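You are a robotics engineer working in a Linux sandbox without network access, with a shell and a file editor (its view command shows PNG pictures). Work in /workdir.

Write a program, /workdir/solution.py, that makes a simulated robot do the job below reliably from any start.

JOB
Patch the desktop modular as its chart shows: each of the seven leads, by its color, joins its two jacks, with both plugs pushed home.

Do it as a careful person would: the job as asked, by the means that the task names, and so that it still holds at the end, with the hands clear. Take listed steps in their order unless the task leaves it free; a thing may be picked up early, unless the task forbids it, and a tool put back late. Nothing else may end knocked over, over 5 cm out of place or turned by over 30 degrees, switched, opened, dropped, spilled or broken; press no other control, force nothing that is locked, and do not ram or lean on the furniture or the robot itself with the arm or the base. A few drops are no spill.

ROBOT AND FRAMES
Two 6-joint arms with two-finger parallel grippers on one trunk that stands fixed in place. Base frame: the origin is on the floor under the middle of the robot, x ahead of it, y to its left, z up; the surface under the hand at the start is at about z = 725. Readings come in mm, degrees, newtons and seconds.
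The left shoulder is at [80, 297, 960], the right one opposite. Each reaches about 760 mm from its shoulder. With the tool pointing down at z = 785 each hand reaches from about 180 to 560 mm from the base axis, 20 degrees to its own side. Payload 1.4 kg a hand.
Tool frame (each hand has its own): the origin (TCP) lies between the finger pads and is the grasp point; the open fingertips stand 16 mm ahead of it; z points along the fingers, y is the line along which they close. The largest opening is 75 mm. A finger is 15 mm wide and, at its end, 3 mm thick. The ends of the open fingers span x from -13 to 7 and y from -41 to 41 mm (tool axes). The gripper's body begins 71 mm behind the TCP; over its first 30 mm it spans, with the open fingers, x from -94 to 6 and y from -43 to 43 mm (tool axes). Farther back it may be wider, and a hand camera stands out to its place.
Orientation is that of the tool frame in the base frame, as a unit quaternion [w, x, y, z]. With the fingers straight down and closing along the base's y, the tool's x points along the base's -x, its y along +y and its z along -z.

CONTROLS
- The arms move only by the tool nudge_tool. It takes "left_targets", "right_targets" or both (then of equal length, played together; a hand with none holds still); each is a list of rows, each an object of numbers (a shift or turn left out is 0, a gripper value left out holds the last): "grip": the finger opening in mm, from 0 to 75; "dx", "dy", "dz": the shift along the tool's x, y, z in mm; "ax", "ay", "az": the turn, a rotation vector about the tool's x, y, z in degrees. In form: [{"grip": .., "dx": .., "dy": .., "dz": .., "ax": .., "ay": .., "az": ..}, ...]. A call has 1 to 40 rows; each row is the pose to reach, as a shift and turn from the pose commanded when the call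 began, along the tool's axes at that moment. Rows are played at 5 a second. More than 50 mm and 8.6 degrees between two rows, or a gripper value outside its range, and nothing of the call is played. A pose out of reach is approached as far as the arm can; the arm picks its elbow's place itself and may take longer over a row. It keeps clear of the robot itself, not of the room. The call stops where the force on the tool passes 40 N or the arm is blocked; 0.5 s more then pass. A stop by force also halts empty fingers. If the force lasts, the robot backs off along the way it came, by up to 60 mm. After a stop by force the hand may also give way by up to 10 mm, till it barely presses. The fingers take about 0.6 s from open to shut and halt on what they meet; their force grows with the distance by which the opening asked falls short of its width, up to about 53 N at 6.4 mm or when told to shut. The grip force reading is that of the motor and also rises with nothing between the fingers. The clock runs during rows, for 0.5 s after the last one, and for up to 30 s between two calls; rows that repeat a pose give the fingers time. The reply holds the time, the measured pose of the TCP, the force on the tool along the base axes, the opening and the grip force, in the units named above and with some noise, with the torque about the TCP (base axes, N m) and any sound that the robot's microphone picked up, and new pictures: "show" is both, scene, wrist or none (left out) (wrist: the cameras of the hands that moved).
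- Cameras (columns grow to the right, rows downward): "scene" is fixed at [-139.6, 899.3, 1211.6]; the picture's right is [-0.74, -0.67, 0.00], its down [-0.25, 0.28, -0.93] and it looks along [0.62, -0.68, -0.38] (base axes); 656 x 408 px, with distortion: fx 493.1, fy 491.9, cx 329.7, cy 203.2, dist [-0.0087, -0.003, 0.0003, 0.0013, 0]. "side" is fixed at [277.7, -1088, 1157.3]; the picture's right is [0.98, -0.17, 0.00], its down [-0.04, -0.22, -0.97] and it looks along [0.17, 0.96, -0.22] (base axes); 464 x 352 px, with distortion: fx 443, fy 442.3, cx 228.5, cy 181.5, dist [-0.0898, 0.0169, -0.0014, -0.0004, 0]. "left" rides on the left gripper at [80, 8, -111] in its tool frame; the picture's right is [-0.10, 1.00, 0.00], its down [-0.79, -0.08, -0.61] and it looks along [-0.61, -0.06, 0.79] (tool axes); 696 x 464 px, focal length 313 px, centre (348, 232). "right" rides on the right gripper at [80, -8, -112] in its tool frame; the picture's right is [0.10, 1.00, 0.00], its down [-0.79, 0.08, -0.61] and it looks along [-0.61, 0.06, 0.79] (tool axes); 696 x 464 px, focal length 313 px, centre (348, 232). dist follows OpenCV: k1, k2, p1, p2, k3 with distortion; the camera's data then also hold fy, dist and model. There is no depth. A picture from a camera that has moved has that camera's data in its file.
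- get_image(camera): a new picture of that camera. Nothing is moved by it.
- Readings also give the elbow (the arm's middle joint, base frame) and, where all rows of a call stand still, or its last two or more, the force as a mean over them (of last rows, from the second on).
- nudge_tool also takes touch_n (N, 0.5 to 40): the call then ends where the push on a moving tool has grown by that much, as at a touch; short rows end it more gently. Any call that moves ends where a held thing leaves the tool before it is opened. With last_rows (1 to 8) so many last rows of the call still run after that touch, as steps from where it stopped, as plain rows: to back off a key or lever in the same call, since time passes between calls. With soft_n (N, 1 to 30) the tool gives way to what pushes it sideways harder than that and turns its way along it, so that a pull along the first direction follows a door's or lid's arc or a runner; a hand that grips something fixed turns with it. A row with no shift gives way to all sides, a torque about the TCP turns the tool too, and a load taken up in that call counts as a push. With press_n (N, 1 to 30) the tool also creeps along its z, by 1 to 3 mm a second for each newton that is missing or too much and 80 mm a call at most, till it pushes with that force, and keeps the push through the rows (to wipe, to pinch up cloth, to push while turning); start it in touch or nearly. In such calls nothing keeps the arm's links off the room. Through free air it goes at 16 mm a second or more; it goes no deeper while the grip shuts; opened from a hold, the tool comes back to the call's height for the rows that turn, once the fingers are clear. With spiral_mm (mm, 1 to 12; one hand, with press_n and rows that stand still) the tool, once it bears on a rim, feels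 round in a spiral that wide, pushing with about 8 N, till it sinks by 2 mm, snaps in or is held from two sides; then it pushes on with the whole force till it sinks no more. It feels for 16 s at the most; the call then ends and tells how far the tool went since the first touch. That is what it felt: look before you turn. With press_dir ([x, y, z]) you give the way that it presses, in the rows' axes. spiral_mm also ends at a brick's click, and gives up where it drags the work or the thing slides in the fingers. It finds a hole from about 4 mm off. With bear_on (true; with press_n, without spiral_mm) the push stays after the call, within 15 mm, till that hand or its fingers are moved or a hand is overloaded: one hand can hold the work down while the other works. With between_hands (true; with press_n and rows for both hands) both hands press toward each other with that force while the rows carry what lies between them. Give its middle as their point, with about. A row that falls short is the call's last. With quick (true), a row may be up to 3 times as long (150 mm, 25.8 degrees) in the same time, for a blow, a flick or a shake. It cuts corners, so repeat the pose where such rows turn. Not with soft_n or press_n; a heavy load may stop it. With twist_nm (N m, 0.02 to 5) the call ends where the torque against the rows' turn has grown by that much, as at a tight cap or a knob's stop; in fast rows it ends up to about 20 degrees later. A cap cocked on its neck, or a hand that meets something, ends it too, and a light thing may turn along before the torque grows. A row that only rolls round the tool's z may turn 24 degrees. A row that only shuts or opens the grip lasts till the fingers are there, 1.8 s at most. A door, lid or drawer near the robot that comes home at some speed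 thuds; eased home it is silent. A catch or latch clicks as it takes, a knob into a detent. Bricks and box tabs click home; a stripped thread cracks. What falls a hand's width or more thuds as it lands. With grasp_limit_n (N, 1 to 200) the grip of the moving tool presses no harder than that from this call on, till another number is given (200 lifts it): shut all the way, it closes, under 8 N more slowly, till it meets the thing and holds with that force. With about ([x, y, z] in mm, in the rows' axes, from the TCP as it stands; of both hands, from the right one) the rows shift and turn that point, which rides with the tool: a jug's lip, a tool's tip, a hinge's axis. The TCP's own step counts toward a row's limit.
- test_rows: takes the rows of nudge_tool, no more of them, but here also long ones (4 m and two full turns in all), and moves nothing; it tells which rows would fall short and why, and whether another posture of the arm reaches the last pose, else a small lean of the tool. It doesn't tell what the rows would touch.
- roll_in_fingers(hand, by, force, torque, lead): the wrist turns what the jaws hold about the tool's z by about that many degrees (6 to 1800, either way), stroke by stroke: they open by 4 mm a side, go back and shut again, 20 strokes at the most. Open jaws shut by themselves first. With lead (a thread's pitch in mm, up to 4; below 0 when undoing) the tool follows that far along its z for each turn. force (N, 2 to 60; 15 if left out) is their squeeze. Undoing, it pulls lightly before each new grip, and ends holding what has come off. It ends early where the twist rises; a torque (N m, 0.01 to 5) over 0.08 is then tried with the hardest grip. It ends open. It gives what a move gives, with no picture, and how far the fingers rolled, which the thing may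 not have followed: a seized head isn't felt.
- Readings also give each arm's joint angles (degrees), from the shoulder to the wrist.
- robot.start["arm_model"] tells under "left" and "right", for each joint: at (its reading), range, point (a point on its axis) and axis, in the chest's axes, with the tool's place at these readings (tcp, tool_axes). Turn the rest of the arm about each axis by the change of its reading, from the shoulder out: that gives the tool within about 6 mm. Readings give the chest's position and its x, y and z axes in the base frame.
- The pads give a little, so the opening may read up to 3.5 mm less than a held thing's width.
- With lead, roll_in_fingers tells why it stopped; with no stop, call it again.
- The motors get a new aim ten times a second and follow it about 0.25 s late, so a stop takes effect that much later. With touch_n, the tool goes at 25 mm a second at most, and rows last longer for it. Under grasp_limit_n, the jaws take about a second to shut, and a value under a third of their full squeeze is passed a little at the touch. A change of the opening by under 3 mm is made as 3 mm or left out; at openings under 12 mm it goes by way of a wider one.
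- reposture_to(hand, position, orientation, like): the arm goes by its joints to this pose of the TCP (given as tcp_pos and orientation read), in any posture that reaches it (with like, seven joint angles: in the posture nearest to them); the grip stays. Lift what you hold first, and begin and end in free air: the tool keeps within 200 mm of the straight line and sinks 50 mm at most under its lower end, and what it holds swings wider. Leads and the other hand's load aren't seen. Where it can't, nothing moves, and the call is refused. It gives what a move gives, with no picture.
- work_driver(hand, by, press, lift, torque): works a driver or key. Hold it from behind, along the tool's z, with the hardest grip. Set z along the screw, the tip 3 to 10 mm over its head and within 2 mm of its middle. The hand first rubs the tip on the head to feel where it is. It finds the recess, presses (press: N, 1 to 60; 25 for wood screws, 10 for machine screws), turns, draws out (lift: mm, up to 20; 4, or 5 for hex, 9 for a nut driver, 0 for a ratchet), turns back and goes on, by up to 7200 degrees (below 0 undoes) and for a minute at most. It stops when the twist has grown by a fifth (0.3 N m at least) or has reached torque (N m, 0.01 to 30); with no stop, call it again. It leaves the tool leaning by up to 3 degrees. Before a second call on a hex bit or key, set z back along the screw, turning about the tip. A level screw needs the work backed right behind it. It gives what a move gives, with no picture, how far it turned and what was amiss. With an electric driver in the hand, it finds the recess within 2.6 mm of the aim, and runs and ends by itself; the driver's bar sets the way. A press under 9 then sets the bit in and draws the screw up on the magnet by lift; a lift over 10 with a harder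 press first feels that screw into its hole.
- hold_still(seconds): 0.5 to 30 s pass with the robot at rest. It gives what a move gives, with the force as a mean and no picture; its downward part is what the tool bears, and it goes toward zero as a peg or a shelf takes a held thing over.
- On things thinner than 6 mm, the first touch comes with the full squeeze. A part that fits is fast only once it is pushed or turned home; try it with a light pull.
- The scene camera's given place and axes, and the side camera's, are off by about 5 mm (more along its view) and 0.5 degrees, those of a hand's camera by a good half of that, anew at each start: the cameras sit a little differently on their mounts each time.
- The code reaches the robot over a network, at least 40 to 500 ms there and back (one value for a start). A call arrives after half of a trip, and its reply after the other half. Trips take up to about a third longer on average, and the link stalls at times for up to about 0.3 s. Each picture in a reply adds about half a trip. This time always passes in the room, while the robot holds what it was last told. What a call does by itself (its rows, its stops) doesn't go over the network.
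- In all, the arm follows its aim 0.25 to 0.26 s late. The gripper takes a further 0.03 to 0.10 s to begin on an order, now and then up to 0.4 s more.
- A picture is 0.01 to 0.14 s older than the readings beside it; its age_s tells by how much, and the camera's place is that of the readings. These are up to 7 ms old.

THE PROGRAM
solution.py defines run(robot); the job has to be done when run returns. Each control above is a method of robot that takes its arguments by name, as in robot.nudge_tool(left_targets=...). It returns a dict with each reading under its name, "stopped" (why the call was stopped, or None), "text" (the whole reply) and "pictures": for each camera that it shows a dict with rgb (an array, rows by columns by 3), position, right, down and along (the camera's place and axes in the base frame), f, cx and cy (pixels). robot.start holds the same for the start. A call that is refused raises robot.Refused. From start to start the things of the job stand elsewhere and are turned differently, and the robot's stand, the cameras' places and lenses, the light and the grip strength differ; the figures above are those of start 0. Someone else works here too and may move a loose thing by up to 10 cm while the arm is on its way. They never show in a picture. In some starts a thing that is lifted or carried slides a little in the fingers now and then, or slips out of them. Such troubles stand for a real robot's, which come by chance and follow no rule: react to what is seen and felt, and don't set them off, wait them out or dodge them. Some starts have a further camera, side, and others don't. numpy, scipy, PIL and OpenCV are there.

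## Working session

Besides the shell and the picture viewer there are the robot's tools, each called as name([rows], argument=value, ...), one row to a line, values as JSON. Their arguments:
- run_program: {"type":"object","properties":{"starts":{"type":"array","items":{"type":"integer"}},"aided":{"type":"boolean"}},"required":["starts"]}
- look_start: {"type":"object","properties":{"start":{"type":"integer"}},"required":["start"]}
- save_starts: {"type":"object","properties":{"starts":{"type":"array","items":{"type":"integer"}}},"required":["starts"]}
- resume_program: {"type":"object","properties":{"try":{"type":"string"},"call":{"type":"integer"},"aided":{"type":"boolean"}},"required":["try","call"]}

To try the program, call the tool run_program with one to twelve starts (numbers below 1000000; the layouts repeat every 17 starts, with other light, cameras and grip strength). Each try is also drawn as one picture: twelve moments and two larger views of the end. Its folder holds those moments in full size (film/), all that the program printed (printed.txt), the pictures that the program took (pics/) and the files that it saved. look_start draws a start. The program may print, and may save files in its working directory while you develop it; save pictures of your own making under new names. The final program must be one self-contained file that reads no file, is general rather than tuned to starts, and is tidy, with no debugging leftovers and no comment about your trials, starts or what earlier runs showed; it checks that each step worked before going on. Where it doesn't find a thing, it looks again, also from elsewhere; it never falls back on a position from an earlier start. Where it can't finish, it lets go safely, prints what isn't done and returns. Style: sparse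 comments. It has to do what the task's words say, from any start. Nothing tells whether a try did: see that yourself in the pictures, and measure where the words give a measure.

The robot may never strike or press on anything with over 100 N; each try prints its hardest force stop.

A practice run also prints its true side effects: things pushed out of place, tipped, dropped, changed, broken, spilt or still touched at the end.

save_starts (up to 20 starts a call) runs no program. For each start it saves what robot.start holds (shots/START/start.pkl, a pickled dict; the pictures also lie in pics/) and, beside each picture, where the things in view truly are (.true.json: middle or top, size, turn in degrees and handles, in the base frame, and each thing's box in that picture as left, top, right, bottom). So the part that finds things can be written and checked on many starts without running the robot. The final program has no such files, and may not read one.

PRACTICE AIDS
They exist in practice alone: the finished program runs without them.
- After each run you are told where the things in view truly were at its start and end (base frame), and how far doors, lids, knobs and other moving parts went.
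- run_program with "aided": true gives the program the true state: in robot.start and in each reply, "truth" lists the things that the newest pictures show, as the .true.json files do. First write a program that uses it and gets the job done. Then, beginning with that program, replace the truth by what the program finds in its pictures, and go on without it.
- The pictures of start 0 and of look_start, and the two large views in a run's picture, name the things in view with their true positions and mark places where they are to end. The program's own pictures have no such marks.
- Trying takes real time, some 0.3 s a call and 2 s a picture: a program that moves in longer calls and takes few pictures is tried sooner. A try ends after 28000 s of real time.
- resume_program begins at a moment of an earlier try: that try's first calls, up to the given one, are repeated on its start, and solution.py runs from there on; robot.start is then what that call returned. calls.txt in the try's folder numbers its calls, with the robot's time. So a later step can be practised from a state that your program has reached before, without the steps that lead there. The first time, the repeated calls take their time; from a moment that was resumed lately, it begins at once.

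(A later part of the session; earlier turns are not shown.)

run_program(starts=[0,1,2,3,4,16])

```text
start 0: the program ran to its end; ended at 643 s after 483 calls; force stops 1, the hardest at 40 N; side effects: none; picture: runs/011_start0/film.png
truly, at the start (base frame, mm): red synth lead middle [333.0, 568.0, 740.0]; red synth plug middle [457.0, 582.0, 744.0], turned -92.0 degrees; red synth plug middle [456.0, 545.0, 744.0], turned -92.0 degrees; orange synth lead middle [326.0, 346.0, 740.0]; orange synth plug middle [450.0, 360.0, 744.0], turned -92.0 degrees; orange synth plug middle [449.0, 324.0, 744.0], turned -92.0 degrees; yellow synth lead middle [338.0, -194.0, 740.0]; yellow synth plug middle [462.0, -176.0, 744.0], turned -90.0 degrees; yellow synth plug middle [462.0, -213.0, 744.0], turned -90.0 degrees; green synth lead middle [328.0, 420.0, 740.0]; green synth plug middle [452.0, 434.0, 744.0], turned -92.0 degrees; green synth plug middle [451.0, 397.0, 744.0], turned -92.0 degrees; blue synth lead middle [330.0, 493.0, 740.0]; blue synth plug middle [455.0, 508.0, 744.0], turned -92.0 degrees; blue synth plug middle [453.0, 471.0, 744.0], turned -92.0 degrees; purple synth lead middle [338.0, -46.0, 740.0]
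truly, at the end (base frame, mm): red synth lead middle [333.0, 568.0, 740.0]; red synth plug middle [457.0, 582.0, 744.0], turned -92.0 degrees; red synth plug middle [456.0, 545.0, 744.0], turned -92.0 degrees; orange synth lead middle [444.0, 243.0, 742.0]; orange synth plug middle [538.0, 372.0, 759.0], turned -84.0 degrees; orange synth plug middle [561.0, 134.0, 759.0], turned -85.0 degrees; yellow synth lead middle [338.0, -194.0, 740.0]; yellow synth plug middle [462.0, -176.0, 744.0], turned -90.0 degrees; yellow synth plug middle [462.0, -213.0, 744.0], turned -90.0 degrees; green synth lead middle [429.0, 256.0, 755.0]; green synth plug middle [545.0, 295.0, 801.0], turned -84.0 degrees; green synth plug middle [552.0, 229.0, 759.0], turned -85.0 degrees; blue synth lead middle [330.0, 493.0, 740.0]; blue synth plug middle [455.0, 508.0, 744.0], turned -92.0 degrees; blue synth plug middle [453.0, 471.0, 744.0], turned -92.0 degrees; purple synth lead middle [445.0, 90.0, 756.0]
6 0

start 1: the program ran to its end; ended at 980 s after 771 calls; force stops 0; side effects: none; picture: runs/011_start1/film.png
truly, at the start (base frame, mm): red synth lead middle [269.0, 583.0, 740.0]; red synth plug middle [393.0, 602.0, 744.0], turned -90.0 degrees; red synth plug middle [393.0, 565.0, 744.0], turned -90.0 degrees; orange synth lead middle [268.0, 361.0, 740.0]; orange synth plug middle [392.0, 380.0, 744.0], turned -90.0 degrees; orange synth plug middle [392.0, 343.0, 744.0], turned -90.0 degrees; yellow synth lead middle [288.0, -194.0, 740.0]; yellow synth plug middle [412.0, -176.0, 744.0], turned -90.0 degrees; yellow synth plug middle [412.0, -212.0, 744.0], turned -90.0 degrees; green synth lead middle [268.0, 435.0, 740.0]; green synth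 plug middle [392.0, 454.0, 744.0], turned -90.0 degrees; green synth plug middle [392.0, 417.0, 744.0], turned -90.0 degrees; blue synth lead middle [269.0, 509.0, 740.0]; blue synth plug middle [393.0, 528.0, 744.0], turned -90.0 degrees; blue synth plug middle [393.0, 491.0, 744.0], turned -90.0 degrees; purple synth lead middle [288.0, -46.0, 740.0]
truly, at the end (base frame, mm): red synth lead middle [269.0, 583.0, 740.0]; red synth plug middle [393.0, 602.0, 744.0], turned -90.0 degrees; red synth plug middle [393.0, 565.0, 744.0], turned -90.0 degrees; orange synth lead middle [398.0, 307.0, 738.0]; orange synth plug middle [527.0, 375.0, 759.0], turned -98.0 degrees; orange synth plug middle [461.0, 151.0, 732.0], turned -155.0 degrees; yellow synth lead middle [288.0, -194.0, 740.0]; yellow synth plug middle [412.0, -176.0, 744.0], turned -90.0 degrees; yellow synth plug middle [412.0, -212.0, 744.0], turned -90.0 degrees; green synth lead middle [391.0, 287.0, 758.0]; green synth plug middle [514.0, 298.0, 801.0], turned -98.0 degrees; green synth plug middle [506.0, 233.0, 759.0], turned -98.0 degrees; blue synth lead middle [269.0, 509.0, 740.0]; blue synth plug middle [393.0, 528.0, 744.0], turned -90.0 degrees; blue synth plug middle [393.0, 491.0, 744.0], turned -90.0 degrees; purple synth lead middle [370.0, 123.0, 756.0]
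6 1

start 2: the program ran to its end; ended at 496 s after 409 calls; force stops 0; side effects: none; picture: runs/011_start2/film.png
truly, at the start (base frame, mm): red synth lead middle [328.0, 579.0, 740.0]; red synth plug middle [452.0, 592.0, 744.0], turned -93.0 degrees; red synth plug middle [450.0, 555.0, 744.0], turned -93.0 degrees; orange synth lead middle [317.0, 357.0, 740.0]; orange synth plug middle [442.0, 370.0, 744.0], turned -93.0 degrees; orange synth plug middle [440.0, 333.0, 744.0], turned -93.0 degrees; yellow synth lead middle [325.0, -188.0, 740.0]; yellow synth plug middle [448.0, -164.0, 744.0], turned -87.0 degrees; yellow synth plug middle [449.0, -201.0, 744.0], turned -87.0 degrees; green synth lead middle [320.0, 431.0, 740.0]; green synth plug middle [445.0, 444.0, 744.0], turned -93.0 degrees; green synth plug middle [443.0, 407.0, 744.0], turned -93.0 degrees; blue synth lead middle [324.0, 505.0, 740.0]; blue synth plug middle [449.0, 518.0, 744.0], turned -93.0 degrees; blue synth plug middle [447.0, 481.0, 744.0], turned -93.0 degrees; purple synth lead middle [318.0, -41.0, 740.0]
truly, at the end (base frame, mm): red synth lead middle [328.0, 579.0, 740.0]; red synth plug middle [452.0, 592.0, 744.0], turned -93.0 degrees; red synth plug middle [450.0, 555.0, 744.0], turned -93.0 degrees; orange synth lead middle [440.0, 183.0, 752.0]; orange synth plug middle [550.0, 77.0, 759.0], turned -84.0 degrees; orange synth plug middle [524.0, 316.0, 759.0], turned -83.0 degrees; yellow synth lead middle [325.0, -188.0, 740.0]; yellow synth plug middle [448.0, -164.0, 744.0], turned -87.0 degrees; yellow synth plug middle [449.0, -201.0, 744.0], turned -87.0 degrees; green synth lead middle [320.0, 431.0, 740.0]; green synth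 plug middle [445.0, 444.0, 744.0], turned -93.0 degrees; green synth plug middle [443.0, 407.0, 744.0], turned -93.0 degrees; blue synth lead middle [324.0, 505.0, 740.0]; blue synth plug middle [449.0, 518.0, 744.0], turned -93.0 degrees; blue synth plug middle [447.0, 481.0, 744.0], turned -93.0 degrees; purple synth lead middle [442.0, 39.0, 749.0]
6 0

start 3: the program ran to its end; ended at 904 s after 631 calls; force stops 0; side effects: none; picture: runs/011_start3/film.png
truly, at the start (base frame, mm): red synth lead middle [270.0, 649.0, 740.0]; red synth plug middle [393.0, 673.0, 744.0], turned -87.0 degrees; red synth plug middle [395.0, 636.0, 744.0], turned -87.0 degrees; orange synth lead middle [281.0, 427.0, 740.0]; orange synth plug middle [404.0, 452.0, 744.0], turned -87.0 degrees; orange synth plug middle [406.0, 415.0, 744.0], turned -87.0 degrees; yellow synth lead middle [281.0, -85.0, 740.0]; yellow synth plug middle [405.0, -62.0, 744.0], turned -88.0 degrees; yellow synth plug middle [406.0, -99.0, 744.0], turned -88.0 degrees; green synth lead middle [277.0, 501.0, 740.0]; green synth plug middle [400.0, 525.0, 744.0], turned -87.0 degrees; green synth plug middle [402.0, 489.0, 744.0], turned -87.0 degrees; blue synth lead middle [274.0, 575.0, 740.0]; blue synth plug middle [397.0, 600.0, 744.0], turned -87.0 degrees; blue synth plug middle [398.0, 563.0, 744.0], turned -87.0 degrees; purple synth lead middle [276.0, 63.0, 740.0]
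truly, at the end (base frame, mm): red synth lead middle [270.0, 649.0, 740.0]; red synth plug middle [393.0, 673.0, 744.0], turned -87.0 degrees; red synth plug middle [395.0, 636.0, 744.0], turned -87.0 degrees; orange synth lead middle [351.0, 355.0, 734.0]; orange synth plug middle [461.0, 447.0, 754.0], turned -82.0 degrees; orange synth plug middle [454.0, 222.0, 732.0], turned -133.0 degrees; yellow synth lead middle [281.0, -85.0, 740.0]; yellow synth plug middle [405.0, -62.0, 744.0], turned -88.0 degrees; yellow synth plug middle [406.0, -99.0, 744.0], turned -88.0 degrees; green synth lead middle [348.0, 390.0, 756.0]; green synth plug middle [401.0, 523.0, 744.0], turned -31.0 degrees; green synth plug middle [487.0, 371.0, 801.0], turned -88.0 degrees; blue synth lead middle [274.0, 575.0, 740.0]; blue synth plug middle [397.0, 600.0, 744.0], turned -87.0 degrees; blue synth plug middle [398.0, 563.0, 744.0], turned -87.0 degrees; purple synth lead middle [353.0, 143.0, 739.0]
6 0

start 4: the program ran to its end; ended at 623 s after 488 calls; force stops 0; side effects: none; picture: runs/011_start4/film.png
truly, at the start (base frame, mm): red synth lead middle [281.0, 563.0, 740.0]; red synth plug middle [405.0, 577.0, 744.0], turned -92.0 degrees; red synth plug middle [403.0, 540.0, 744.0], turned -92.0 degrees; orange synth lead middle [271.0, 341.0, 740.0]; orange synth plug middle [396.0, 355.0, 744.0], turned -92.0 degrees; orange synth plug middle [395.0, 318.0, 744.0], turned -92.0 degrees; yellow synth lead middle [282.0, -196.0, 740.0]; yellow synth plug middle [406.0, -179.0, 744.0], turned -91.0 degrees; yellow synth plug middle [405.0, -216.0, 744.0], turned -91.0 degrees; green synth lead middle [274.0, 415.0, 740.0]; green synth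 plug middle [399.0, 429.0, 744.0], turned -92.0 degrees; green synth plug middle [397.0, 392.0, 744.0], turned -92.0 degrees; blue synth lead middle [278.0, 489.0, 740.0]; blue synth plug middle [402.0, 503.0, 744.0], turned -92.0 degrees; blue synth plug middle [400.0, 466.0, 744.0], turned -92.0 degrees; purple synth lead middle [284.0, -48.0, 740.0]
truly, at the end (base frame, mm): red synth lead middle [281.0, 563.0, 740.0]; red synth plug middle [405.0, 577.0, 744.0], turned -92.0 degrees; red synth plug middle [403.0, 540.0, 744.0], turned -92.0 degrees; orange synth lead middle [411.0, 246.0, 743.0]; orange synth plug middle [523.0, 362.0, 759.0], turned -92.0 degrees; orange synth plug middle [512.0, 122.0, 759.0], turned -93.0 degrees; yellow synth lead middle [282.0, -196.0, 740.0]; yellow synth plug middle [406.0, -179.0, 744.0], turned -91.0 degrees; yellow synth plug middle [405.0, -216.0, 744.0], turned -91.0 degrees; green synth lead middle [397.0, 264.0, 755.0]; green synth plug middle [520.0, 284.0, 801.0], turned -93.0 degrees; green synth plug middle [514.0, 218.0, 759.0], turned -93.0 degrees; blue synth lead middle [278.0, 489.0, 740.0]; blue synth plug middle [402.0, 503.0, 744.0], turned -92.0 degrees; blue synth plug middle [400.0, 466.0, 744.0], turned -92.0 degrees; purple synth lead middle [392.0, 96.0, 756.0]
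6 0

start 16: the program ran to its end; ended at 731 s after 577 calls; force stops 0; side effects: none; picture: runs/011_start16/film.png
truly, at the start (base frame, mm): red synth lead middle [281.0, 467.0, 740.0]; red synth plug middle [405.0, 488.0, 744.0], turned -89.0 degrees; red synth plug middle [405.0, 450.0, 744.0], turned -89.0 degrees; orange synth lead middle [285.0, 245.0, 740.0]; orange synth plug middle [408.0, 265.0, 744.0], turned -89.0 degrees; orange synth plug middle [409.0, 229.0, 744.0], turned -89.0 degrees; yellow synth lead middle [268.0, -294.0, 740.0]; yellow synth plug middle [392.0, -273.0, 744.0], turned -89.0 degrees; yellow synth plug middle [392.0, -310.0, 744.0], turned -89.0 degrees; green synth lead middle [283.0, 319.0, 740.0]; green synth plug middle [407.0, 339.0, 744.0], turned -89.0 degrees; green synth plug middle [408.0, 303.0, 744.0], turned -89.0 degrees; blue synth lead middle [282.0, 393.0, 740.0]; blue synth plug middle [406.0, 414.0, 744.0], turned -89.0 degrees; blue synth plug middle [407.0, 376.0, 744.0], turned -89.0 degrees; purple synth lead middle [266.0, -146.0, 740.0]
truly, at the end (base frame, mm): red synth lead middle [281.0, 467.0, 740.0]; red synth plug middle [405.0, 488.0, 744.0], turned -89.0 degrees; red synth plug middle [405.0, 450.0, 744.0], turned -89.0 degrees; orange synth lead middle [387.0, 117.0, 739.0]; orange synth plug middle [493.0, 236.0, 753.0], turned -93.0 degrees; orange synth plug middle [497.0, -1.0, 759.0], turned -95.0 degrees; yellow synth lead middle [268.0, -294.0, 740.0]; yellow synth plug middle [392.0, -273.0, 744.0], turned -89.0 degrees; yellow synth plug middle [392.0, -310.0, 744.0], turned -89.0 degrees; green synth lead middle [350.0, 162.0, 733.0]; green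 synth plug middle [475.0, 157.0, 732.0], turned -102.0 degrees; green synth plug middle [463.0, 97.0, 732.0], turned -111.0 degrees; blue synth lead middle [282.0, 393.0, 740.0]; blue synth plug middle [406.0, 414.0, 744.0], turned -89.0 degrees; blue synth plug middle [407.0, 377.0, 744.0], turned -89.0 degrees; purple synth lead middle [356.0, -6.0, 749.0]
6 0
```

```bash
cd /workdir && for s in 0 1 2 3 4 16; do echo == $s; grep -E '^(PATCH|TROUBLE| GAP|  HOME|  regrasp|  relaxed| place|   !!|\{)' runs/011_start$s/log.txt | cut -c1-150; done
```

```text
== 0
{0: 'red', 11: 'red', 9: 'orange', 14: 'orange', 1: 'yellow', 13: 'yellow', 2: 'green', 12: 'green', 3: 'blue', 15: 'blue', 5: 'purple', 16: 'purple',
PATCH 83 orange 14 left [-97.07 142.67 -33.77] -1 [20, -57] roll 0
  HOME False 14 27.5 [15.18  0.53 -1.11] [-4.6  1.   4.5]
 GAP 22 orange 14 [-12.5    0.1   -0.27] b1.0 c1.0 p0.4 f0.8 r0.9 t0.3
  regrasp 12.6 [-0.42 -2.45  0.55] [-4.1  1.5  2.8]
   !! 151.4 left [543.9 132.6 774.2] [-22.4   0.6   3.9] ['heard: snap']
  HOME True 14 20.0 [30.23  0.45  0.15] [-4.5 -0.7  5.1]
 GAP 24 orange 14 [ 0.49  0.17 -0.17] b1.0 c0.7 p0.1 f1.0 r0.9 t0.4
PATCH 161 orange 9 left [-90.39 185.24 -33.89] 62 [35, -57] roll 0
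  HOME False 9 27.5 [ 3.76 -2.6  -3.9 ] [-2.1 -1.2  3.6]
 GAP 29 orange 9 [-26.22  -1.92  -0.34] b1.0 c0.8 p0.1 f1.0 r1.0 t0.7
  regrasp 12.3 [-0.75  0.1  -0.65] [2.5 1.1 0.6]
   !! 236.8 left [515.1 371.  772.9] [-1.3 -0.8  1.8] ['heard: snap', 'stopped in row 2 (left hand): the arm was blocked; the commanded pose is now th
  HOME True 9 25.0 [25.21 -2.44  0.36] [-1.1  0.  -0.3]
 GAP 31 orange 9 [-0.97  0.07 -0.4 ] b1.0 c0.0 p0.2 f1.0 r1.0 t0.3
PATCH 246 purple 5 left [-115.23 -209.98  -37.42] 2 [54, -57] roll 0
  HOME False 5 27.5 [13.76 -0.2   1.25] [ 2.6 -1.2  3.1]
 GAP 36 purple 5 [-12.35  -0.08  -0.58] b1.0 c1.0 p0.4 f1.0 r0.9 t0.2
  regrasp 12.5 [ 0.47 -1.63  0.05] [0.1 0.9 0.6]
   !! 328.2 left [539.5 151.1 816.7] [-13.8  -1.   -2. ] ['heard: snap']
  HOME True 5 22.5 [28.32  0.2  -0.62] [ 1.8 -1.7  0.1]
 GAP 38 purple 5 [ 1.73 -0.2  -0.7 ] b1.0 c0.0 p0.2 f1.0 r1.0 t0.3
PATCH 342 purple 16 right [-118.54 -253.13  -41.45] -49 [57, 17] roll 0
  relaxed [ -0.33  -9.76 -10.53] [-4.6 -2.3  0.3]
  relaxed [ 1.19 -2.43 -2.57] [-6.6 -2.5  3.1]
   !! 427.2 right [553.7  35.2 768.4] [-4.3 -1.9  3.2] ['stopped in row 2 (right hand): the force on the tool passed its limit at 40 N (the readings a
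  HOME False 16 27.5 [29.91 -2.27 -1.26] [-4.3 -1.9  3.2]
 GAP 45 purple 16 [-1.42 -0.46 -0.52] b1.0 c0.8 p0.4 f1.0 r1.0 t0.8
PATCH 439 green 12 left [-85.13 217.11 -39.18] -1 [27, -57] roll 0
  relaxed [-2.11  3.21  0.11] [-0.1 -1.7 -0.8]
  relaxed [3.03 0.2  0.45] [-0.5 -1.2 -1.9]
  relaxed [ 0.27  2.11 -0.51] [-0.3  0.3 -1.2]
   !! 536.8 left [532.8 228.4 775.5] [-21.   -2.1   3.3] ['heard: snap']
  HOME True 12 22.5 [28.63  0.89  0.87] [-0.7 -2.2  1.6]
 GAP 53 green 12 [-0.59 -0.11 -0.6 ] b1.0 c1.0 p0.4 f1.0 r0.9 t0.6
PATCH 546 green 2 left [-76.73 257.43 -38.01] 55 [34, -57] roll 0
  relaxed [0.56 2.53 1.82] [ 2.2 -1.2 -1.4]
  HOME False 2 27.5 [17.65  3.41  2.12] [-0.2 -1.  -0.1]
 GAP 59 green 2 [-10.07  -0.07  -0.77] b1.0 c1.0 p0.2 f1.0 r1.0 t0.6
  regrasp 12.6 [ 0.01  0.17 -0.77] [2.5 1.  1.6]
   !! 634.0 left [527.6 294.3 817.4] [-13.7  -1.1   0.2] ['heard: snap']
  HOME True 2 15.0 [30.    2.96  0.62] [-1.7 -0.9  2.3]
 GAP 61 green 2 [ 2.03 -0.25 -1.15] b0.9 c0.3 p0.1 f1.0 r1.0 t0.4
== 1
{0: 'red', 11: 'red', 9: 'orange', 14: 'orange', 1: 'yellow', 13: 'yellow', 2: 'green', 12: 'green', 3: 'blue', 15: 'blue', 5: 'purple', 16: 'purple',
PATCH 84 orange 14 left [-132.77  130.96  -34.01] -2 [9, -57] roll 0
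  relaxed [-1.38 -0.24 -2.23] [-1.2 -0.6  0.8]
  HOME False 14 27.5 [ 8.47  0.37 -3.57] [-3.1  1.4  4.2]
 GAP 23 orange 14 [-4.97  0.08 -0.09] b0.0 c0.0 p0.4 f0.2 r0.0 t0.8
  regrasp 0.0 [-0.97 -0.54 -0.38] [-1.6  0.9  1.4]
 GAP 25 orange 14 [12.73  0.11  0.1 ] b0.0 c0.0 p0.5 f0.0 r0.0 t1.0
  regrasp 0.0 [-2.63  0.4  -1.64] [-3.7  0.5  2.3]
 GAP 27 orange 14 [ 8.43 -0.    0.07] b0.0 c0.0 p0.2 f0.0 r0.0 t1.0
  regrasp 0.0 [-0.33 -0.19  0.22] [-2.8  0.9  1.6]
PATCH 192 orange 9 left [-137.75  174.13  -34.74] 46 [20, -57] roll 0
  HOME False 9 27.5 [14.12  0.82 -1.28] [-3.  -0.7  4.3]
 GAP 33 orange 9 [-12.45  -0.42  -0.39] b1.0 c1.0 p0.5 f0.7 r0.9 t0.1
  regrasp 12.4 [ 0.42 -1.19  0.87] [-0.8 -0.2  0.2]
   !! 267.3 left [511.1 376.4 758.8] [-21.2   2.2   5.1] ['heard: snap']
  HOME True 9 20.0 [30.25 -2.27 -0.55] [-7.8 -0.2  5.1]
 GAP 35 orange 9 [ 0.2  -0.16 -0.19] b1.0 c0.7 p0.1 f1.0 r0.9 t0.6
PATCH 277 green 12 left [-142.16  203.45  -41.69] -2 [19, -57] roll 0
  relaxed [-1.82  0.31 -3.77] [-1.8  0.8  1.7]
  relaxed [-2.76  0.4  -4.53] [-1.3 -0.4  1. ]
  relaxed [-1.87  0.04 -4.62] [-2.6 -0.3  1.7]
  relaxed [-3.56  0.32 -5.21] [-0.7  0.5  0.2]
  relaxed [-3.41  1.56 -4.85] [-0.6  0.   0.2]
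  relaxed [-2.6   0.71 -4.08] [ 0.2 -0.9  2.1]
  relaxed [-3.59  0.54 -5.86] [-1.4  0.6 -0.2]
  relaxed [-1.04  1.55 -3.49] [-0.4 -0.4  0.1]
  relaxed [-3.31 -0.01 -4.04] [0.1 0.8 0.4]
  relaxed [-2.36 -0.19 -2.01] [-1.7  0.9  0.9]
TROUBLE the green plug did not go into its jack
PATCH 526 green 12 left [-136.08   29.9   -49.26] -27 [7, -57] roll 0
   !! 573.9 left [497.2 236.3 763.6] [-20.1   3.7   5.2] ['heard: snap']
  HOME True 12 22.5 [29.86  1.17 -1.69] [-4.1 -0.7  5.7]
 GAP 53 green 12 [ 0.02 -0.01 -0.83] b1.0 c0.8 p0.4 f1.0 r0.9 t0.4
PATCH 583 green 2 left [-148.46  243.36  -36.5 ] 51 [22, -57] roll 0
  relaxed [-2.47 -0.21 -5.6 ] [0.6 0.3 0.6]
  relaxed [-2.26  1.41 -4.32] [-2.4  0.5  0. ]
  HOME False 2 27.5 [16.66  2.72 -1.68] [-2.  -0.2  2.7]
 GAP 60 green 2 [-11.2    0.07  -0.78] b1.0 c0.8 p0.2 f1.0 r1.0 t0.4
  regrasp 12.4 [-0.14  0.89  0.2 ] [-1.6  0.8 -0.3]
   !! 696.1 left [499.5 300.8 799.9] [-15.5   1.7   0.8] ['heard: snap']
  HOME True 2 17.5 [28.4   0.04 -0.2 ] [-2.1  0.7  2.2]
 GAP 62 green 2 [ 1.79 -0.24 -0.66] b1.0 c0.3 p0.0 f1.0 r0.9 t0.2
PATCH 706 purple 5 left [ -55.34 -233.76  -34.77] -2 [38, -57] roll 0
  relaxed [ 2.75  1.03 -1.42] [-2.1  0.8  2.4]
  relaxed [ 2.81  0.94 -1.54] [-0.7 -0.5  1.3]
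  relaxed [ 0.26  1.18 -2.81] [ 1.3 -1.  -0.5]
  relaxed [-6.18 -0.15 -4.27] [ 0.2 -0.3 -0.5]
  HOME False 5 27.5 [ 4.41 -0.29 -2.36] [-1.4 -0.2  4.1]
 GAP 71 purple 5 [-21.7   -0.46  -0.54] b1.0 c0.5 p0.7 f1.0 r0.9 t0.6
  regrasp 12.4 [-1.06 -0.6  -0.99] [-0.2 -0.5  0.6]
   !! 874.1 left [481.5 163.4 804. ] [-14.6   2.7   0.2] ['heard: snap']
  HOME True 5 25.0 [28.21  1.12  1.54] [-1.5 -1.4  2. ]
 GAP 73 purple 5 [ 0.43 -0.31 -0.31] b1.0 c0.0 p0.2 f1.0 r0.9 t0.2
PATCH 884 purple 16 left [ -52.15 -274.45  -40.29] -54 [46, 15] roll 0
  HOME False 16 27.5 [16.63  0.08 -0.88] [-0.9 -1.2  3.6]
 GAP 78 purple 16 [-11.34   0.12  -0.52] b1.0 c1.0 p0.3 f1.0 r1.0 t0.3
  regrasp 12.0 [-0.16 -1.71  1.14] [-3.2  0.9  3.6]
   !! 969.8 left [467.   52.6 760.6] [-20.5   4.5   3.2] ['heard: snap']
  HOME True 16 20.0 [30.76 -0.1   0.47] [-1.6 -0.1  2.8]
 GAP 80 purple 16 [ 1.72 -0.06 -0.62] b1.0 c0.7 p0.1 f1.0 r1.0 t0.7
== 2
{0: 'red', 11: 'red', 9: 'orange', 14: 'orange', 1: 'yellow', 13: 'yellow', 2: 'green', 12: 'green', 3: 'blue', 15: 'blue', 5: 'purple', 16: 'purple',
PATCH 72 purple 5 right [-119.64 -139.47  -38.64] 2 [54, 38] roll 0
   !! 113.8 right [526.2  92.9 820.7] [-23.2  -6.3   3. ] ['heard: snap']
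  HOME True 5 25.0 [29.26 -0.38  1.15] [3.8 5.8 2.8]
 GAP 22 purple 5 [ 0.52 -0.04 -0.41] b1.0 c1.0 p0.5 f1.0 r1.0 t0.6
PATCH 122 purple 16 right [-116.77 -184.49  -42.73] -42 [52, 33] roll 0
  HOME False 16 27.5 [24.08 -0.8  -2.57] [-0.6  2.9  1.9]
 GAP 27 purple 16 [-16.04  -0.03  -0.31] b1.0 c1.0 p0.4 f1.0 r1.0 t0.2
  regrasp 12.2 [-0.2   2.65  0.09] [-4.  -1.7  2.3]
   !! 195.5 right [541.2 -19.7 782.1] [-21.3  -3.9   1.6] ['heard: snap']
  HOME True 16 22.5 [30.08 -0.75  0.97] [-3.3  0.9  3.4]
 GAP 29 purple 16 [ 0.87 -0.14 -0.37] b1.0 c0.8 p0.1 f1.0 r1.0 t0.9
PATCH 208 orange 9 left [-86.04 209.63 -34.28] -4 [21, -57] roll 0
  relaxed [-3.56  0.1  -4.37] [-0.2  0.  -0.6]
  relaxed [-1.88  0.76 -1.68] [-1.7 -0.2  0. ]
  HOME False 9 27.5 [16.21  2.74 -0.16] [-2.  -0.7  3. ]
 GAP 36 orange 9 [-11.53  -0.24  -0.3 ] b1.0 c1.0 p0.0 f0.7 r0.9 t0.4
  regrasp 12.2 [ 0.95 -2.14  0.68] [ 2.6 -0.2  0.5]
   !! 304.6 left [503.9 314.2 772.8] [-15.5  -2.3   3.2] ['heard: snap']
  HOME True 9 15.0 [29.32 -0.84 -0.47] [-4.8 -0.9  4.4]
 GAP 38 orange 9 [-0.78  0.04 -0.09] b1.0 c0.7 p0.0 f0.9 r0.9 t0.3
PATCH 314 orange 14 left [-75.1  250.48 -36.02] 15 [24, -57] roll 24
   !! 352.8 left [524.5  67.2 773.4] [-19.4   2.4   2.7] ['heard: snap']
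  HOME True 14 20.0 [27.85 -0.3   0.71] [-0.3 -1.9  1.7]
 GAP 43 orange 14 [ 0.4   0.07 -0.32] b0.9 c1.0 p0.3 f0.8 r0.9 t0.2
PATCH 366 white 6 right [-126.17 -212.3   -37.89] 2 [43, 38] roll 0
   !! 410.4 right [533.2  45.3 821.6] [-20.9  -4.    1.4] ['heard: snap']
  HOME True 6 25.0 [30.64 -0.12  0.69] [2.5 4.8 3.1]
 GAP 48 white 6 [ 0.37 -0.15 -0.12] b1.0 c1.0 p0.4 f1.0 r0.6 t0.6
PATCH 419 white 17 right [-125.1  -256.59  -36.  ] -46 [28, 38] roll 0
  HOME False 17 27.5 [22.17 -0.4  -0.55] [-0.9  2.2  2.3]
 GAP 53 white 17 [-9.7   0.03 -0.27] b1.0 c1.0 p0.3 f0.9 r1.0 t0.2
  regrasp 12.2 [1.26 2.56 1.17] [1.3 1.9 0. ]
   !! 486.1 right [545.4 -67.3 779.1] [-18.2  -3.5   1.4] ['heard: snap']
  HOME True 17 20.0 [30.73 -0.34 -1.05] [-2.8  0.6  2.6]
 GAP 55 white 17 [ 0.12 -0.02  0.16] b1.0 c0.7 p0.2 f1.0 r1.0 t0.2
== 3
{0: 'red', 11: 'red', 9: 'orange', 14: 'orange', 1: 'yellow', 13: 'yellow', 2: 'green', 12: 'green', 3: 'blue', 15: 'blue', 5: 'purple', 16: 'purple',
PATCH 85 orange 14 left [-83.07 151.14 -34.88] 3 [18, -57] roll 0
  relaxed [ 0.42 -0.89 -1.27] [-3.  -0.3  1.7]
  relaxed [ 0.15 -0.49 -1.49] [-1.8 -0.2  1.7]
  relaxed [-0.22 -0.04 -2.76] [-2.2 -0.1  1.7]
  relaxed [-0.8  -0.51 -0.88] [-2.7 -0.3  1.7]
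  relaxed [-1.88  0.21 -3.84] [-0.2 -0.8  0.5]
  relaxed [-1.72 -0.58 -3.33] [-1.1 -1.2 -0.8]
  HOME False 14 27.5 [10.66  0.48 -3.06] [-2.8 -0.9  4.8]
 GAP 27 orange 14 [-2.   -0.07 -0.  ] b0.0 c0.0 p0.6 f0.0 r0.0 t0.8
  regrasp 0.0 [-3.01 -0.22 -1.52] [-3.   0.2  2.7]
 GAP 29 orange 14 [ 6.58 -0.17  0.07] b0.0 c0.0 p0.4 f0.0 r0.0 t0.8
  regrasp 0.0 [ 2.16 -1.7   1.38] [ 0.6 -0.6  1.9]
 GAP 31 orange 14 [7.96 0.   0.08] b0.0 c0.0 p0.5 f0.0 r0.0 t0.9
  regrasp 0.0 [-0.05 -0.67  0.52] [-1.  -0.7 -2.5]
PATCH 319 orange 9 left [-82.13 193.81 -35.96] 52 [22, -57] roll 0
  relaxed [-0.63  1.12 -1.59] [-3.2 -0.7  1.6]
  HOME False 9 27.5 [10.35 -0.15 -3.11] [-3.3 -0.3  5.7]
 GAP 38 orange 9 [-18.24  -1.57  -0.05] b0.5 c0.0 p0.8 f0.0 r0.6 t0.7
  regrasp 12.3 [0.23 0.32 0.44] [-0.1 -0.6 -0.5]
  HOME False 9 27.5 [20.5  -1.87 -3.29] [-4.8  0.4  4.4]
 GAP 40 orange 9 [-19.94  -0.59  -0.81] b0.6 c0.0 p0.8 f0.0 r0.6 t0.6
  regrasp 12.2 [-0.6   2.1   0.32] [-1.5  0.6  3. ]
  HOME False 9 27.5 [20.17 -0.17 -2.37] [-5.4  0.1  5.9]
 GAP 42 orange 9 [-19.66  -0.88  -0.83] b0.5 c0.0 p0.8 f0.0 r0.6 t0.6
  regrasp 12.3 [1.72 1.03 0.37] [3.2 1.9 0.3]
  HOME False 9 27.5 [20.3  -1.81 -4.39] [-3.6  1.   5.2]
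PATCH 493 purple 5 left [-101.17 -179.38  -33.93] 4 [30, -57] roll 0
  relaxed [-2.31 -1.06 -2.61] [-2.3  0.   2.8]
  HOME False 5 27.5 [ 7.8  -0.47 -3.06] [-4.9 -0.7  4.4]
 GAP 49 purple 5 [-0.48 -0.18  0.  ] b0.0 c0.0 p0.4 f0.0 r0.0 t1.0
  regrasp 0.0 [-1.04  0.65 -0.46] [-3.9 -0.1  2.3]
 GAP 51 purple 5 [2.25 0.05 0.02] b0.0 c0.0 p0.0 f0.0 r0.0 t0.3
  regrasp 0.0 [0.41 0.04 0.59] [ 0.6 -0.1  2.6]
 GAP 53 purple 5 [2.79 0.04 0.03] b0.0 c0.0 p0.0 f0.0 r0.0 t0.3
  regrasp 0.0 [-0.13  0.1   0.04] [ 2.1 -0.5 -3.5]
PATCH 618 purple 16 left [-33.49 -85.91 -50.02] 3 [29, -57] roll 0
  HOME False 16 27.5 [21.35  0.31 -2.47] [-3.7 -1.1  5.3]
 GAP 59 purple 16 [-11.06   0.2   -0.37] b1.0 c1.0 p0.2 f1.0 r0.9 t0.4
  regrasp 12.6 [ 0.65 -2.25  0.74] [ 0. -1.  0.]
   !! 692.8 left [472.8 110.6 778.4] [-18.9   1.9   3.1] ['heard: snap']
  HOME True 16 17.5 [30.42  0.61 -0.52] [-4.  -1.2  3.7]
 GAP 61 purple 16 [ 2.27 -0.05 -0.67] b1.0 c1.0 p0.4 f1.0 r1.0 t0.9
PATCH 704 green 12 left [-81.63 226.67 -40.41] 4 [21, -57] roll 0
  relaxed [ 1.4   0.7  -2.62] [-2.6 -0.3  3.3]
  relaxed [ 0.82  1.53 -2.25] [-2.8 -0.3  1.7]
  HOME False 12 27.5 [11.62  2.6  -3.14] [-5.9 -1.8  6.9]
 GAP 68 green 12 [-20.38   0.48  -0.04] b0.0 c0.2 p0.6 f0.0 r0.0 t0.7
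  regrasp 0.0 [0.86 0.47 0.69] [ 2.5  0.1 -2.3]
 GAP 70 green 12 [-5.17  0.08 -0.05] b0.0 c0.0 p0.4 f0.0 r0.0 t0.2
  regrasp 0.0 [-4.65 -0.78 -2.87] [-1.6 -1.6  2.3]
 GAP 72 green 12 [-7.03  0.22 -0.08] b0.0 c0.0 p0.1 f0.0 r0.0 t0.3
  regrasp 0.0 [ 0.23 -0.95  1.12] [ 0.6 -0.1  2.5]
PATCH 848 green 2 left [-30.16  38.9  -49.89] -17 [22, -57] roll 0
   !! 895.0 left [467.8 371.6 820.2] [-20.2  -1.    6.6] ['heard: snap']
  HOME True 2 20.0 [33.52  0.35 -0.71] [-4.6 -0.2  4.9]
 GAP 78 green 2 [-0.06 -0.13 -0.51] b1.0 c1.0 p0.5 f1.0 r0.7 t0.8
== 4
{0: 'red', 11: 'red', 9: 'orange', 14: 'orange', 1: 'yellow', 13: 'yellow', 2: 'green', 12: 'green', 3: 'blue', 15: 'blue', 5: 'purple', 16: 'purple',
PATCH 76 orange 14 left [-130.34  132.95  -35.2 ] -1 [10, -57] roll 0
  relaxed [-2.67  0.73 -3.58] [-0.5  0.9  0.1]
  HOME False 14 27.5 [17.41  0.37 -0.8 ] [-3.3  0.2  2.9]
 GAP 22 orange 14 [-11.27   0.07  -0.21] b1.0 c1.0 p0.2 f0.8 r0.9 t0.4
  regrasp 12.5 [ 1.12 -0.22  0.96] [ 3.5 -0.2 -0.3]
   !! 164.2 left [491.8 123.2 770.4] [-15.2   1.9   0.8] ['heard: snap']
  HOME True 14 17.5 [29.79  2.52 -0.76] [-1.4 -0.6  2.3]
 GAP 24 orange 14 [-0.12  0.23 -0.24] b1.0 c0.7 p0.2 f1.0 r0.9 t0.4
PATCH 174 orange 9 left [-129.21  178.16  -35.55] 52 [19, -57] roll 0
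  relaxed [-1.93  0.48 -3.95] [-0.5  0.5  0.3]
  relaxed [-1.79 -1.99 -4.8 ] [-0.8  0.3  0.3]
  relaxed [-1.87 -0.62 -5.03] [-0.7  1.1 -0.1]
  relaxed [-1.96 -0.05 -5.35] [-0.7  0.  -0.1]
  relaxed [-1.62 -0.03 -4.6 ] [-1.   0.4  0.1]
  relaxed [ 0.73  1.72 -2.11] [-2.2 -0.4  0.8]
   !! 330.6 left [499.7 362.  773.8] [-1.4  0.   1. ] ['heard: snap', 'stopped in row 2 (left hand): the arm was blocked; the commanded pose is now th
  HOME True 9 22.5 [28.85 -0.43  0.1 ] [0.1 0.1 0.7]
 GAP 35 orange 9 [-1.49 -0.13 -0.22] b1.0 c0.7 p0.8 f1.0 r0.9 t0.8
PATCH 340 green 12 left [-129.97  208.85  -39.91] -1 [14, -57] roll 0
   !! 383.9 left [492.2 219.3 773.3] [ 0.1 -0.3  0.3] ['stopped in row 2 (left hand): the arm was blocked; the commanded pose is now the measured one'
  HOME False 12 25.0 [27.17 -0.33  0.48] [-1.3 -0.7 -0.2]
 GAP 40 green 12 [-1.49 -0.17 -0.88] b1.0 c1.0 p0.2 f1.0 r1.0 t0.2
PATCH 393 green 2 left [-127.8   249.26  -36.95] 55 [20, -57] roll 0
  HOME False 2 27.5 [17.3   0.36  0.14] [-2.8 -0.1  3.8]
 GAP 45 green 2 [-10.95   0.09  -0.59] b1.0 c1.0 p0.2 f1.0 r0.9 t0.4
  regrasp 12.7 [ 0.08 -0.59  1.02] [-1.2 -0.9  3.3]
   !! 461.5 left [500.8 284.6 813.2] [-19.3   0.5   4.4] ['heard: snap']
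  HOME True 2 15.0 [29.82 -1.5   0.81] [-2.6  1.   3. ]
 GAP 47 green 2 [ 2.24 -0.14 -1.26] b1.0 c0.3 p0.1 f1.0 r1.0 t0.2
PATCH 471 purple 5 left [ -96.72 -217.87  -37.26] 1 [42, -57] roll 0
  HOME False 5 27.5 [15.75  0.73  0.99] [-3.1 -1.5  4.2]
 GAP 52 purple 5 [-11.23   0.04  -0.3 ] b1.0 c1.0 p0.1 f1.0 r0.9 t0.3
  regrasp 12.5 [-1.24 -2.1  -0.43] [-6.2  3.5  3.6]
   !! 533.2 left [495.2 141.9 815.5] [-20.8   2.7   3.6] ['heard: snap']
  HOME True 5 20.0 [29.    0.62  0.09] [-6.3  0.2  5.4]
 GAP 54 purple 5 [ 1.    0.01 -0.45] b1.0 c0.0 p0.3 f1.0 r0.9 t0.3
PATCH 543 purple 16 left [ -93.88 -262.19  -38.05] -56 [53, 7] roll 0
  HOME False 16 27.5 [16.46  0.44  0.83] [-4.4  1.3  4.6]
 GAP 59 purple 16 [-10.86   0.11  -0.44] b1.0 c1.0 p0.5 f1.0 r0.9 t0.4
  regrasp 12.5 [-0.3  -0.65  0.09] [ 1.9 -2.3 -0.2]
   !! 612.2 left [491.5  28.  773. ] [-18.3   2.2   0.9] ['heard: snap']
  HOME True 16 22.5 [31.34  2.89 -0.42] [-5.8  0.2  3.9]
 GAP 61 purple 16 [ 1.03  0.12 -0.5 ] b1.0 c0.8 p0.1 f1.0 r1.0 t0.6
== 16
{0: 'red', 11: 'red', 9: 'orange', 14: 'orange', 1: 'yellow', 13: 'yellow', 2: 'green', 12: 'green', 3: 'blue', 15: 'blue', 5: 'purple', 16: 'purple',
PATCH 79 orange 14 left [-110.86  166.7   -32.67] 1 [14, -57] roll 0
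  HOME False 14 27.5 [11.35  0.99 -3.75] [-3.3 -0.6  4.3]
 GAP 22 orange 14 [-19.24   0.55   0.23] b1.0 c1.0 p0.4 f0.8 r0.9 t0.6
  regrasp 12.3 [-2.47 -0.15 -2.36] [-0.8  0.5  0.4]
   !! 145.9 left [477.4  -6.7 782.3] [-18.7   5.3   1.8] ['heard: snap']
  HOME True 14 20.0 [29.79  2.76 -1.14] [-1.7 -1.9  1.2]
 GAP 24 orange 14 [0.75 0.22 0.29] b1.0 c1.0 p0.5 f1.0 r0.8 t1.0
PATCH 159 orange 9 left [-114.4   209.41  -34.68] 61 [28, -57] roll 0
  relaxed [-3.09  1.11 -2.45] [-1.5 -0.4  1.4]
  HOME False 9 27.5 [ 7.19  1.49 -2.91] [-2.  -0.1  4.8]
 GAP 32 orange 9 [-18.86  -1.98   0.05] b0.6 c0.0 p0.8 f0.0 r0.6 t0.9
  regrasp 12.3 [ 1.33 -0.22  0.86] [-4.5  0.2  3.4]
  HOME False 9 27.5 [20.06  0.64 -3.01] [-3.7 -0.6  5.7]
 GAP 34 orange 9 [-18.18  -2.21  -0.28] b0.5 c0.0 p0.7 f0.0 r0.6 t0.4
  regrasp 12.3 [-3.3   0.79 -1.56] [-2.6 -0.5  2.9]
  HOME False 9 27.5 [20.09 -0.5  -2.66] [-0.8 -1.   3.2]
 GAP 36 orange 9 [-17.84  -1.54  -0.31] b0.3 c0.0 p0.8 f0.0 r0.6 t0.6
  regrasp 12.1 [-1.58  0.65 -0.42] [-4.3  0.4  4.4]
  HOME False 9 27.5 [19.33 -0.77 -1.75] [-6.   1.1  6.6]
PATCH 302 purple 5 right [ -98.81 -189.48  -38.32] 2 [46, 21] roll 0
  HOME False 5 27.5 [ 7.99 -0.39 -3.35] [-4.5 -1.2  4.9]
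 GAP 42 purple 5 [-19.43  -1.28  -0.54] b0.9 c0.0 p0.8 f0.0 r0.6 t0.6
  regrasp 12.3 [0.08 2.81 1.07] [ 0.2  2.5 -0.2]
  HOME False 5 27.5 [19.84 -0.22 -1.12] [-1.8  1.6  1.9]
 GAP 44 purple 5 [-23.92  -2.4   -1.42] b0.9 c0.3 p1.0 f0.7 r0.9 t0.4
  regrasp 12.5 [-0.25  1.68  0.67] [-3.9 -2.7  1.2]
  HOME False 5 27.5 [ 6.75 -0.93 -1.55] [-4.1  1.5  2.9]
 GAP 46 purple 5 [-12.24  -1.34  -1.1 ] b0.9 c0.0 p0.8 f0.0 r0.5 t0.8
  regrasp 12.8 [2.86 0.54 2.19] [ 2.3  3.3 -1.2]
  HOME False 5 27.5 [27.54 -2.13 -1.3 ] [-3.8  1.1  3.9]
PATCH 425 purple 16 right [ -89.59 -234.79  -44.85] -47 [53, 30] roll 0
  HOME False 16 27.5 [10.44 -0.2  -3.54] [-4.3  0.   4.3]
 GAP 52 purple 16 [-20.13   0.22  -0.36] b0.6 c0.0 p0.8 f0.0 r0.7 t0.6
  regrasp 12.5 [-0.54  0.14 -0.67] [-4.9 -2.2  1.9]
  HOME False 16 27.5 [20.16 -1.24 -2.39] [-2.7  0.6  3.7]
 GAP 54 purple 16 [-21.35   0.58  -0.52] b0.1 c0.0 p0.9 f0.0 r0.6 t0.7
  regrasp 12.1 [0.59 0.26 0.41] [ 0.4 -0.8 -0.4]
  HOME False 16 27.5 [20.99 -0.83 -3.67] [-1.5  0.8  2.7]
 GAP 56 purple 16 [-4.67 -0.02 -0.17] b0.0 c0.0 p0.4 f0.1 r0.0 t0.3
  regrasp 0.0 [-0.35  0.24  0.07] [ 0.8  0.5 -2.2]
PATCH 533 green 12 left [-113.12  240.29  -44.12] 1 [12, -57] roll 0
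  HOME False 12 27.5 [12.7  -0.18 -4.77] [-4.4  1.6  4.8]
 GAP 62 green 12 [-20.15   1.57  -0.2 ] b0.2 c0.0 p0.8 f0.0 r0.6 t0.8
  regrasp 0.0 [-0.28 -0.01  0.27] [-0.9 -0.1 -2. ]
 GAP 64 green 12 [-5.88  0.25 -0.09] b0.0 c0.0 p0.2 f0.0 r0.0 t0.3
  regrasp 0.0 [-0.34 -0.82  0.96] [ 0.8 -0.5  1.3]
 GAP 66 green 12 [-7.93  0.2  -0.23] b0.0 c0.0 p0.4 f0.1 r0.0 t0.3
  regrasp 0.0 [-0.31 -1.13 -0.74] [ 2.5 -2.4 -3.2]
PATCH 619 green 2 left [-117.25  281.49  -37.97] 57 [25, -57] roll 0
  relaxed [-0.54 -0.34 -1.81] [-0.6 -0.8  2.9]
  HOME False 2 27.5 [10.11  0.1  -3.05] [-4.3  0.6  3.9]
 GAP 73 green 2 [-1.39  0.06 -0.01] b0.0 c0.0 p0.8 f0.0 r0.0 t0.9
  regrasp 0.0 [-0.6   0.76 -0.67] [-0.8  1.3 -1.9]
 GAP 75 green 2 [2.97 0.07 0.02] b0.0 c0.0 p0.2 f0.0 r0.0 t0.6
  regrasp 0.0 [-0.43 -0.28  0.  ] [-1.7  0.2 -1.5]
 GAP 77 green 2 [2.52 0.04 0.02] b0.0 c0.0 p0.2 f0.0 r0.0 t0.6
  regrasp 0.0 [ 0.36 -0.05 -0.4 ] [ 2.4 -2.1 -2.8]
```

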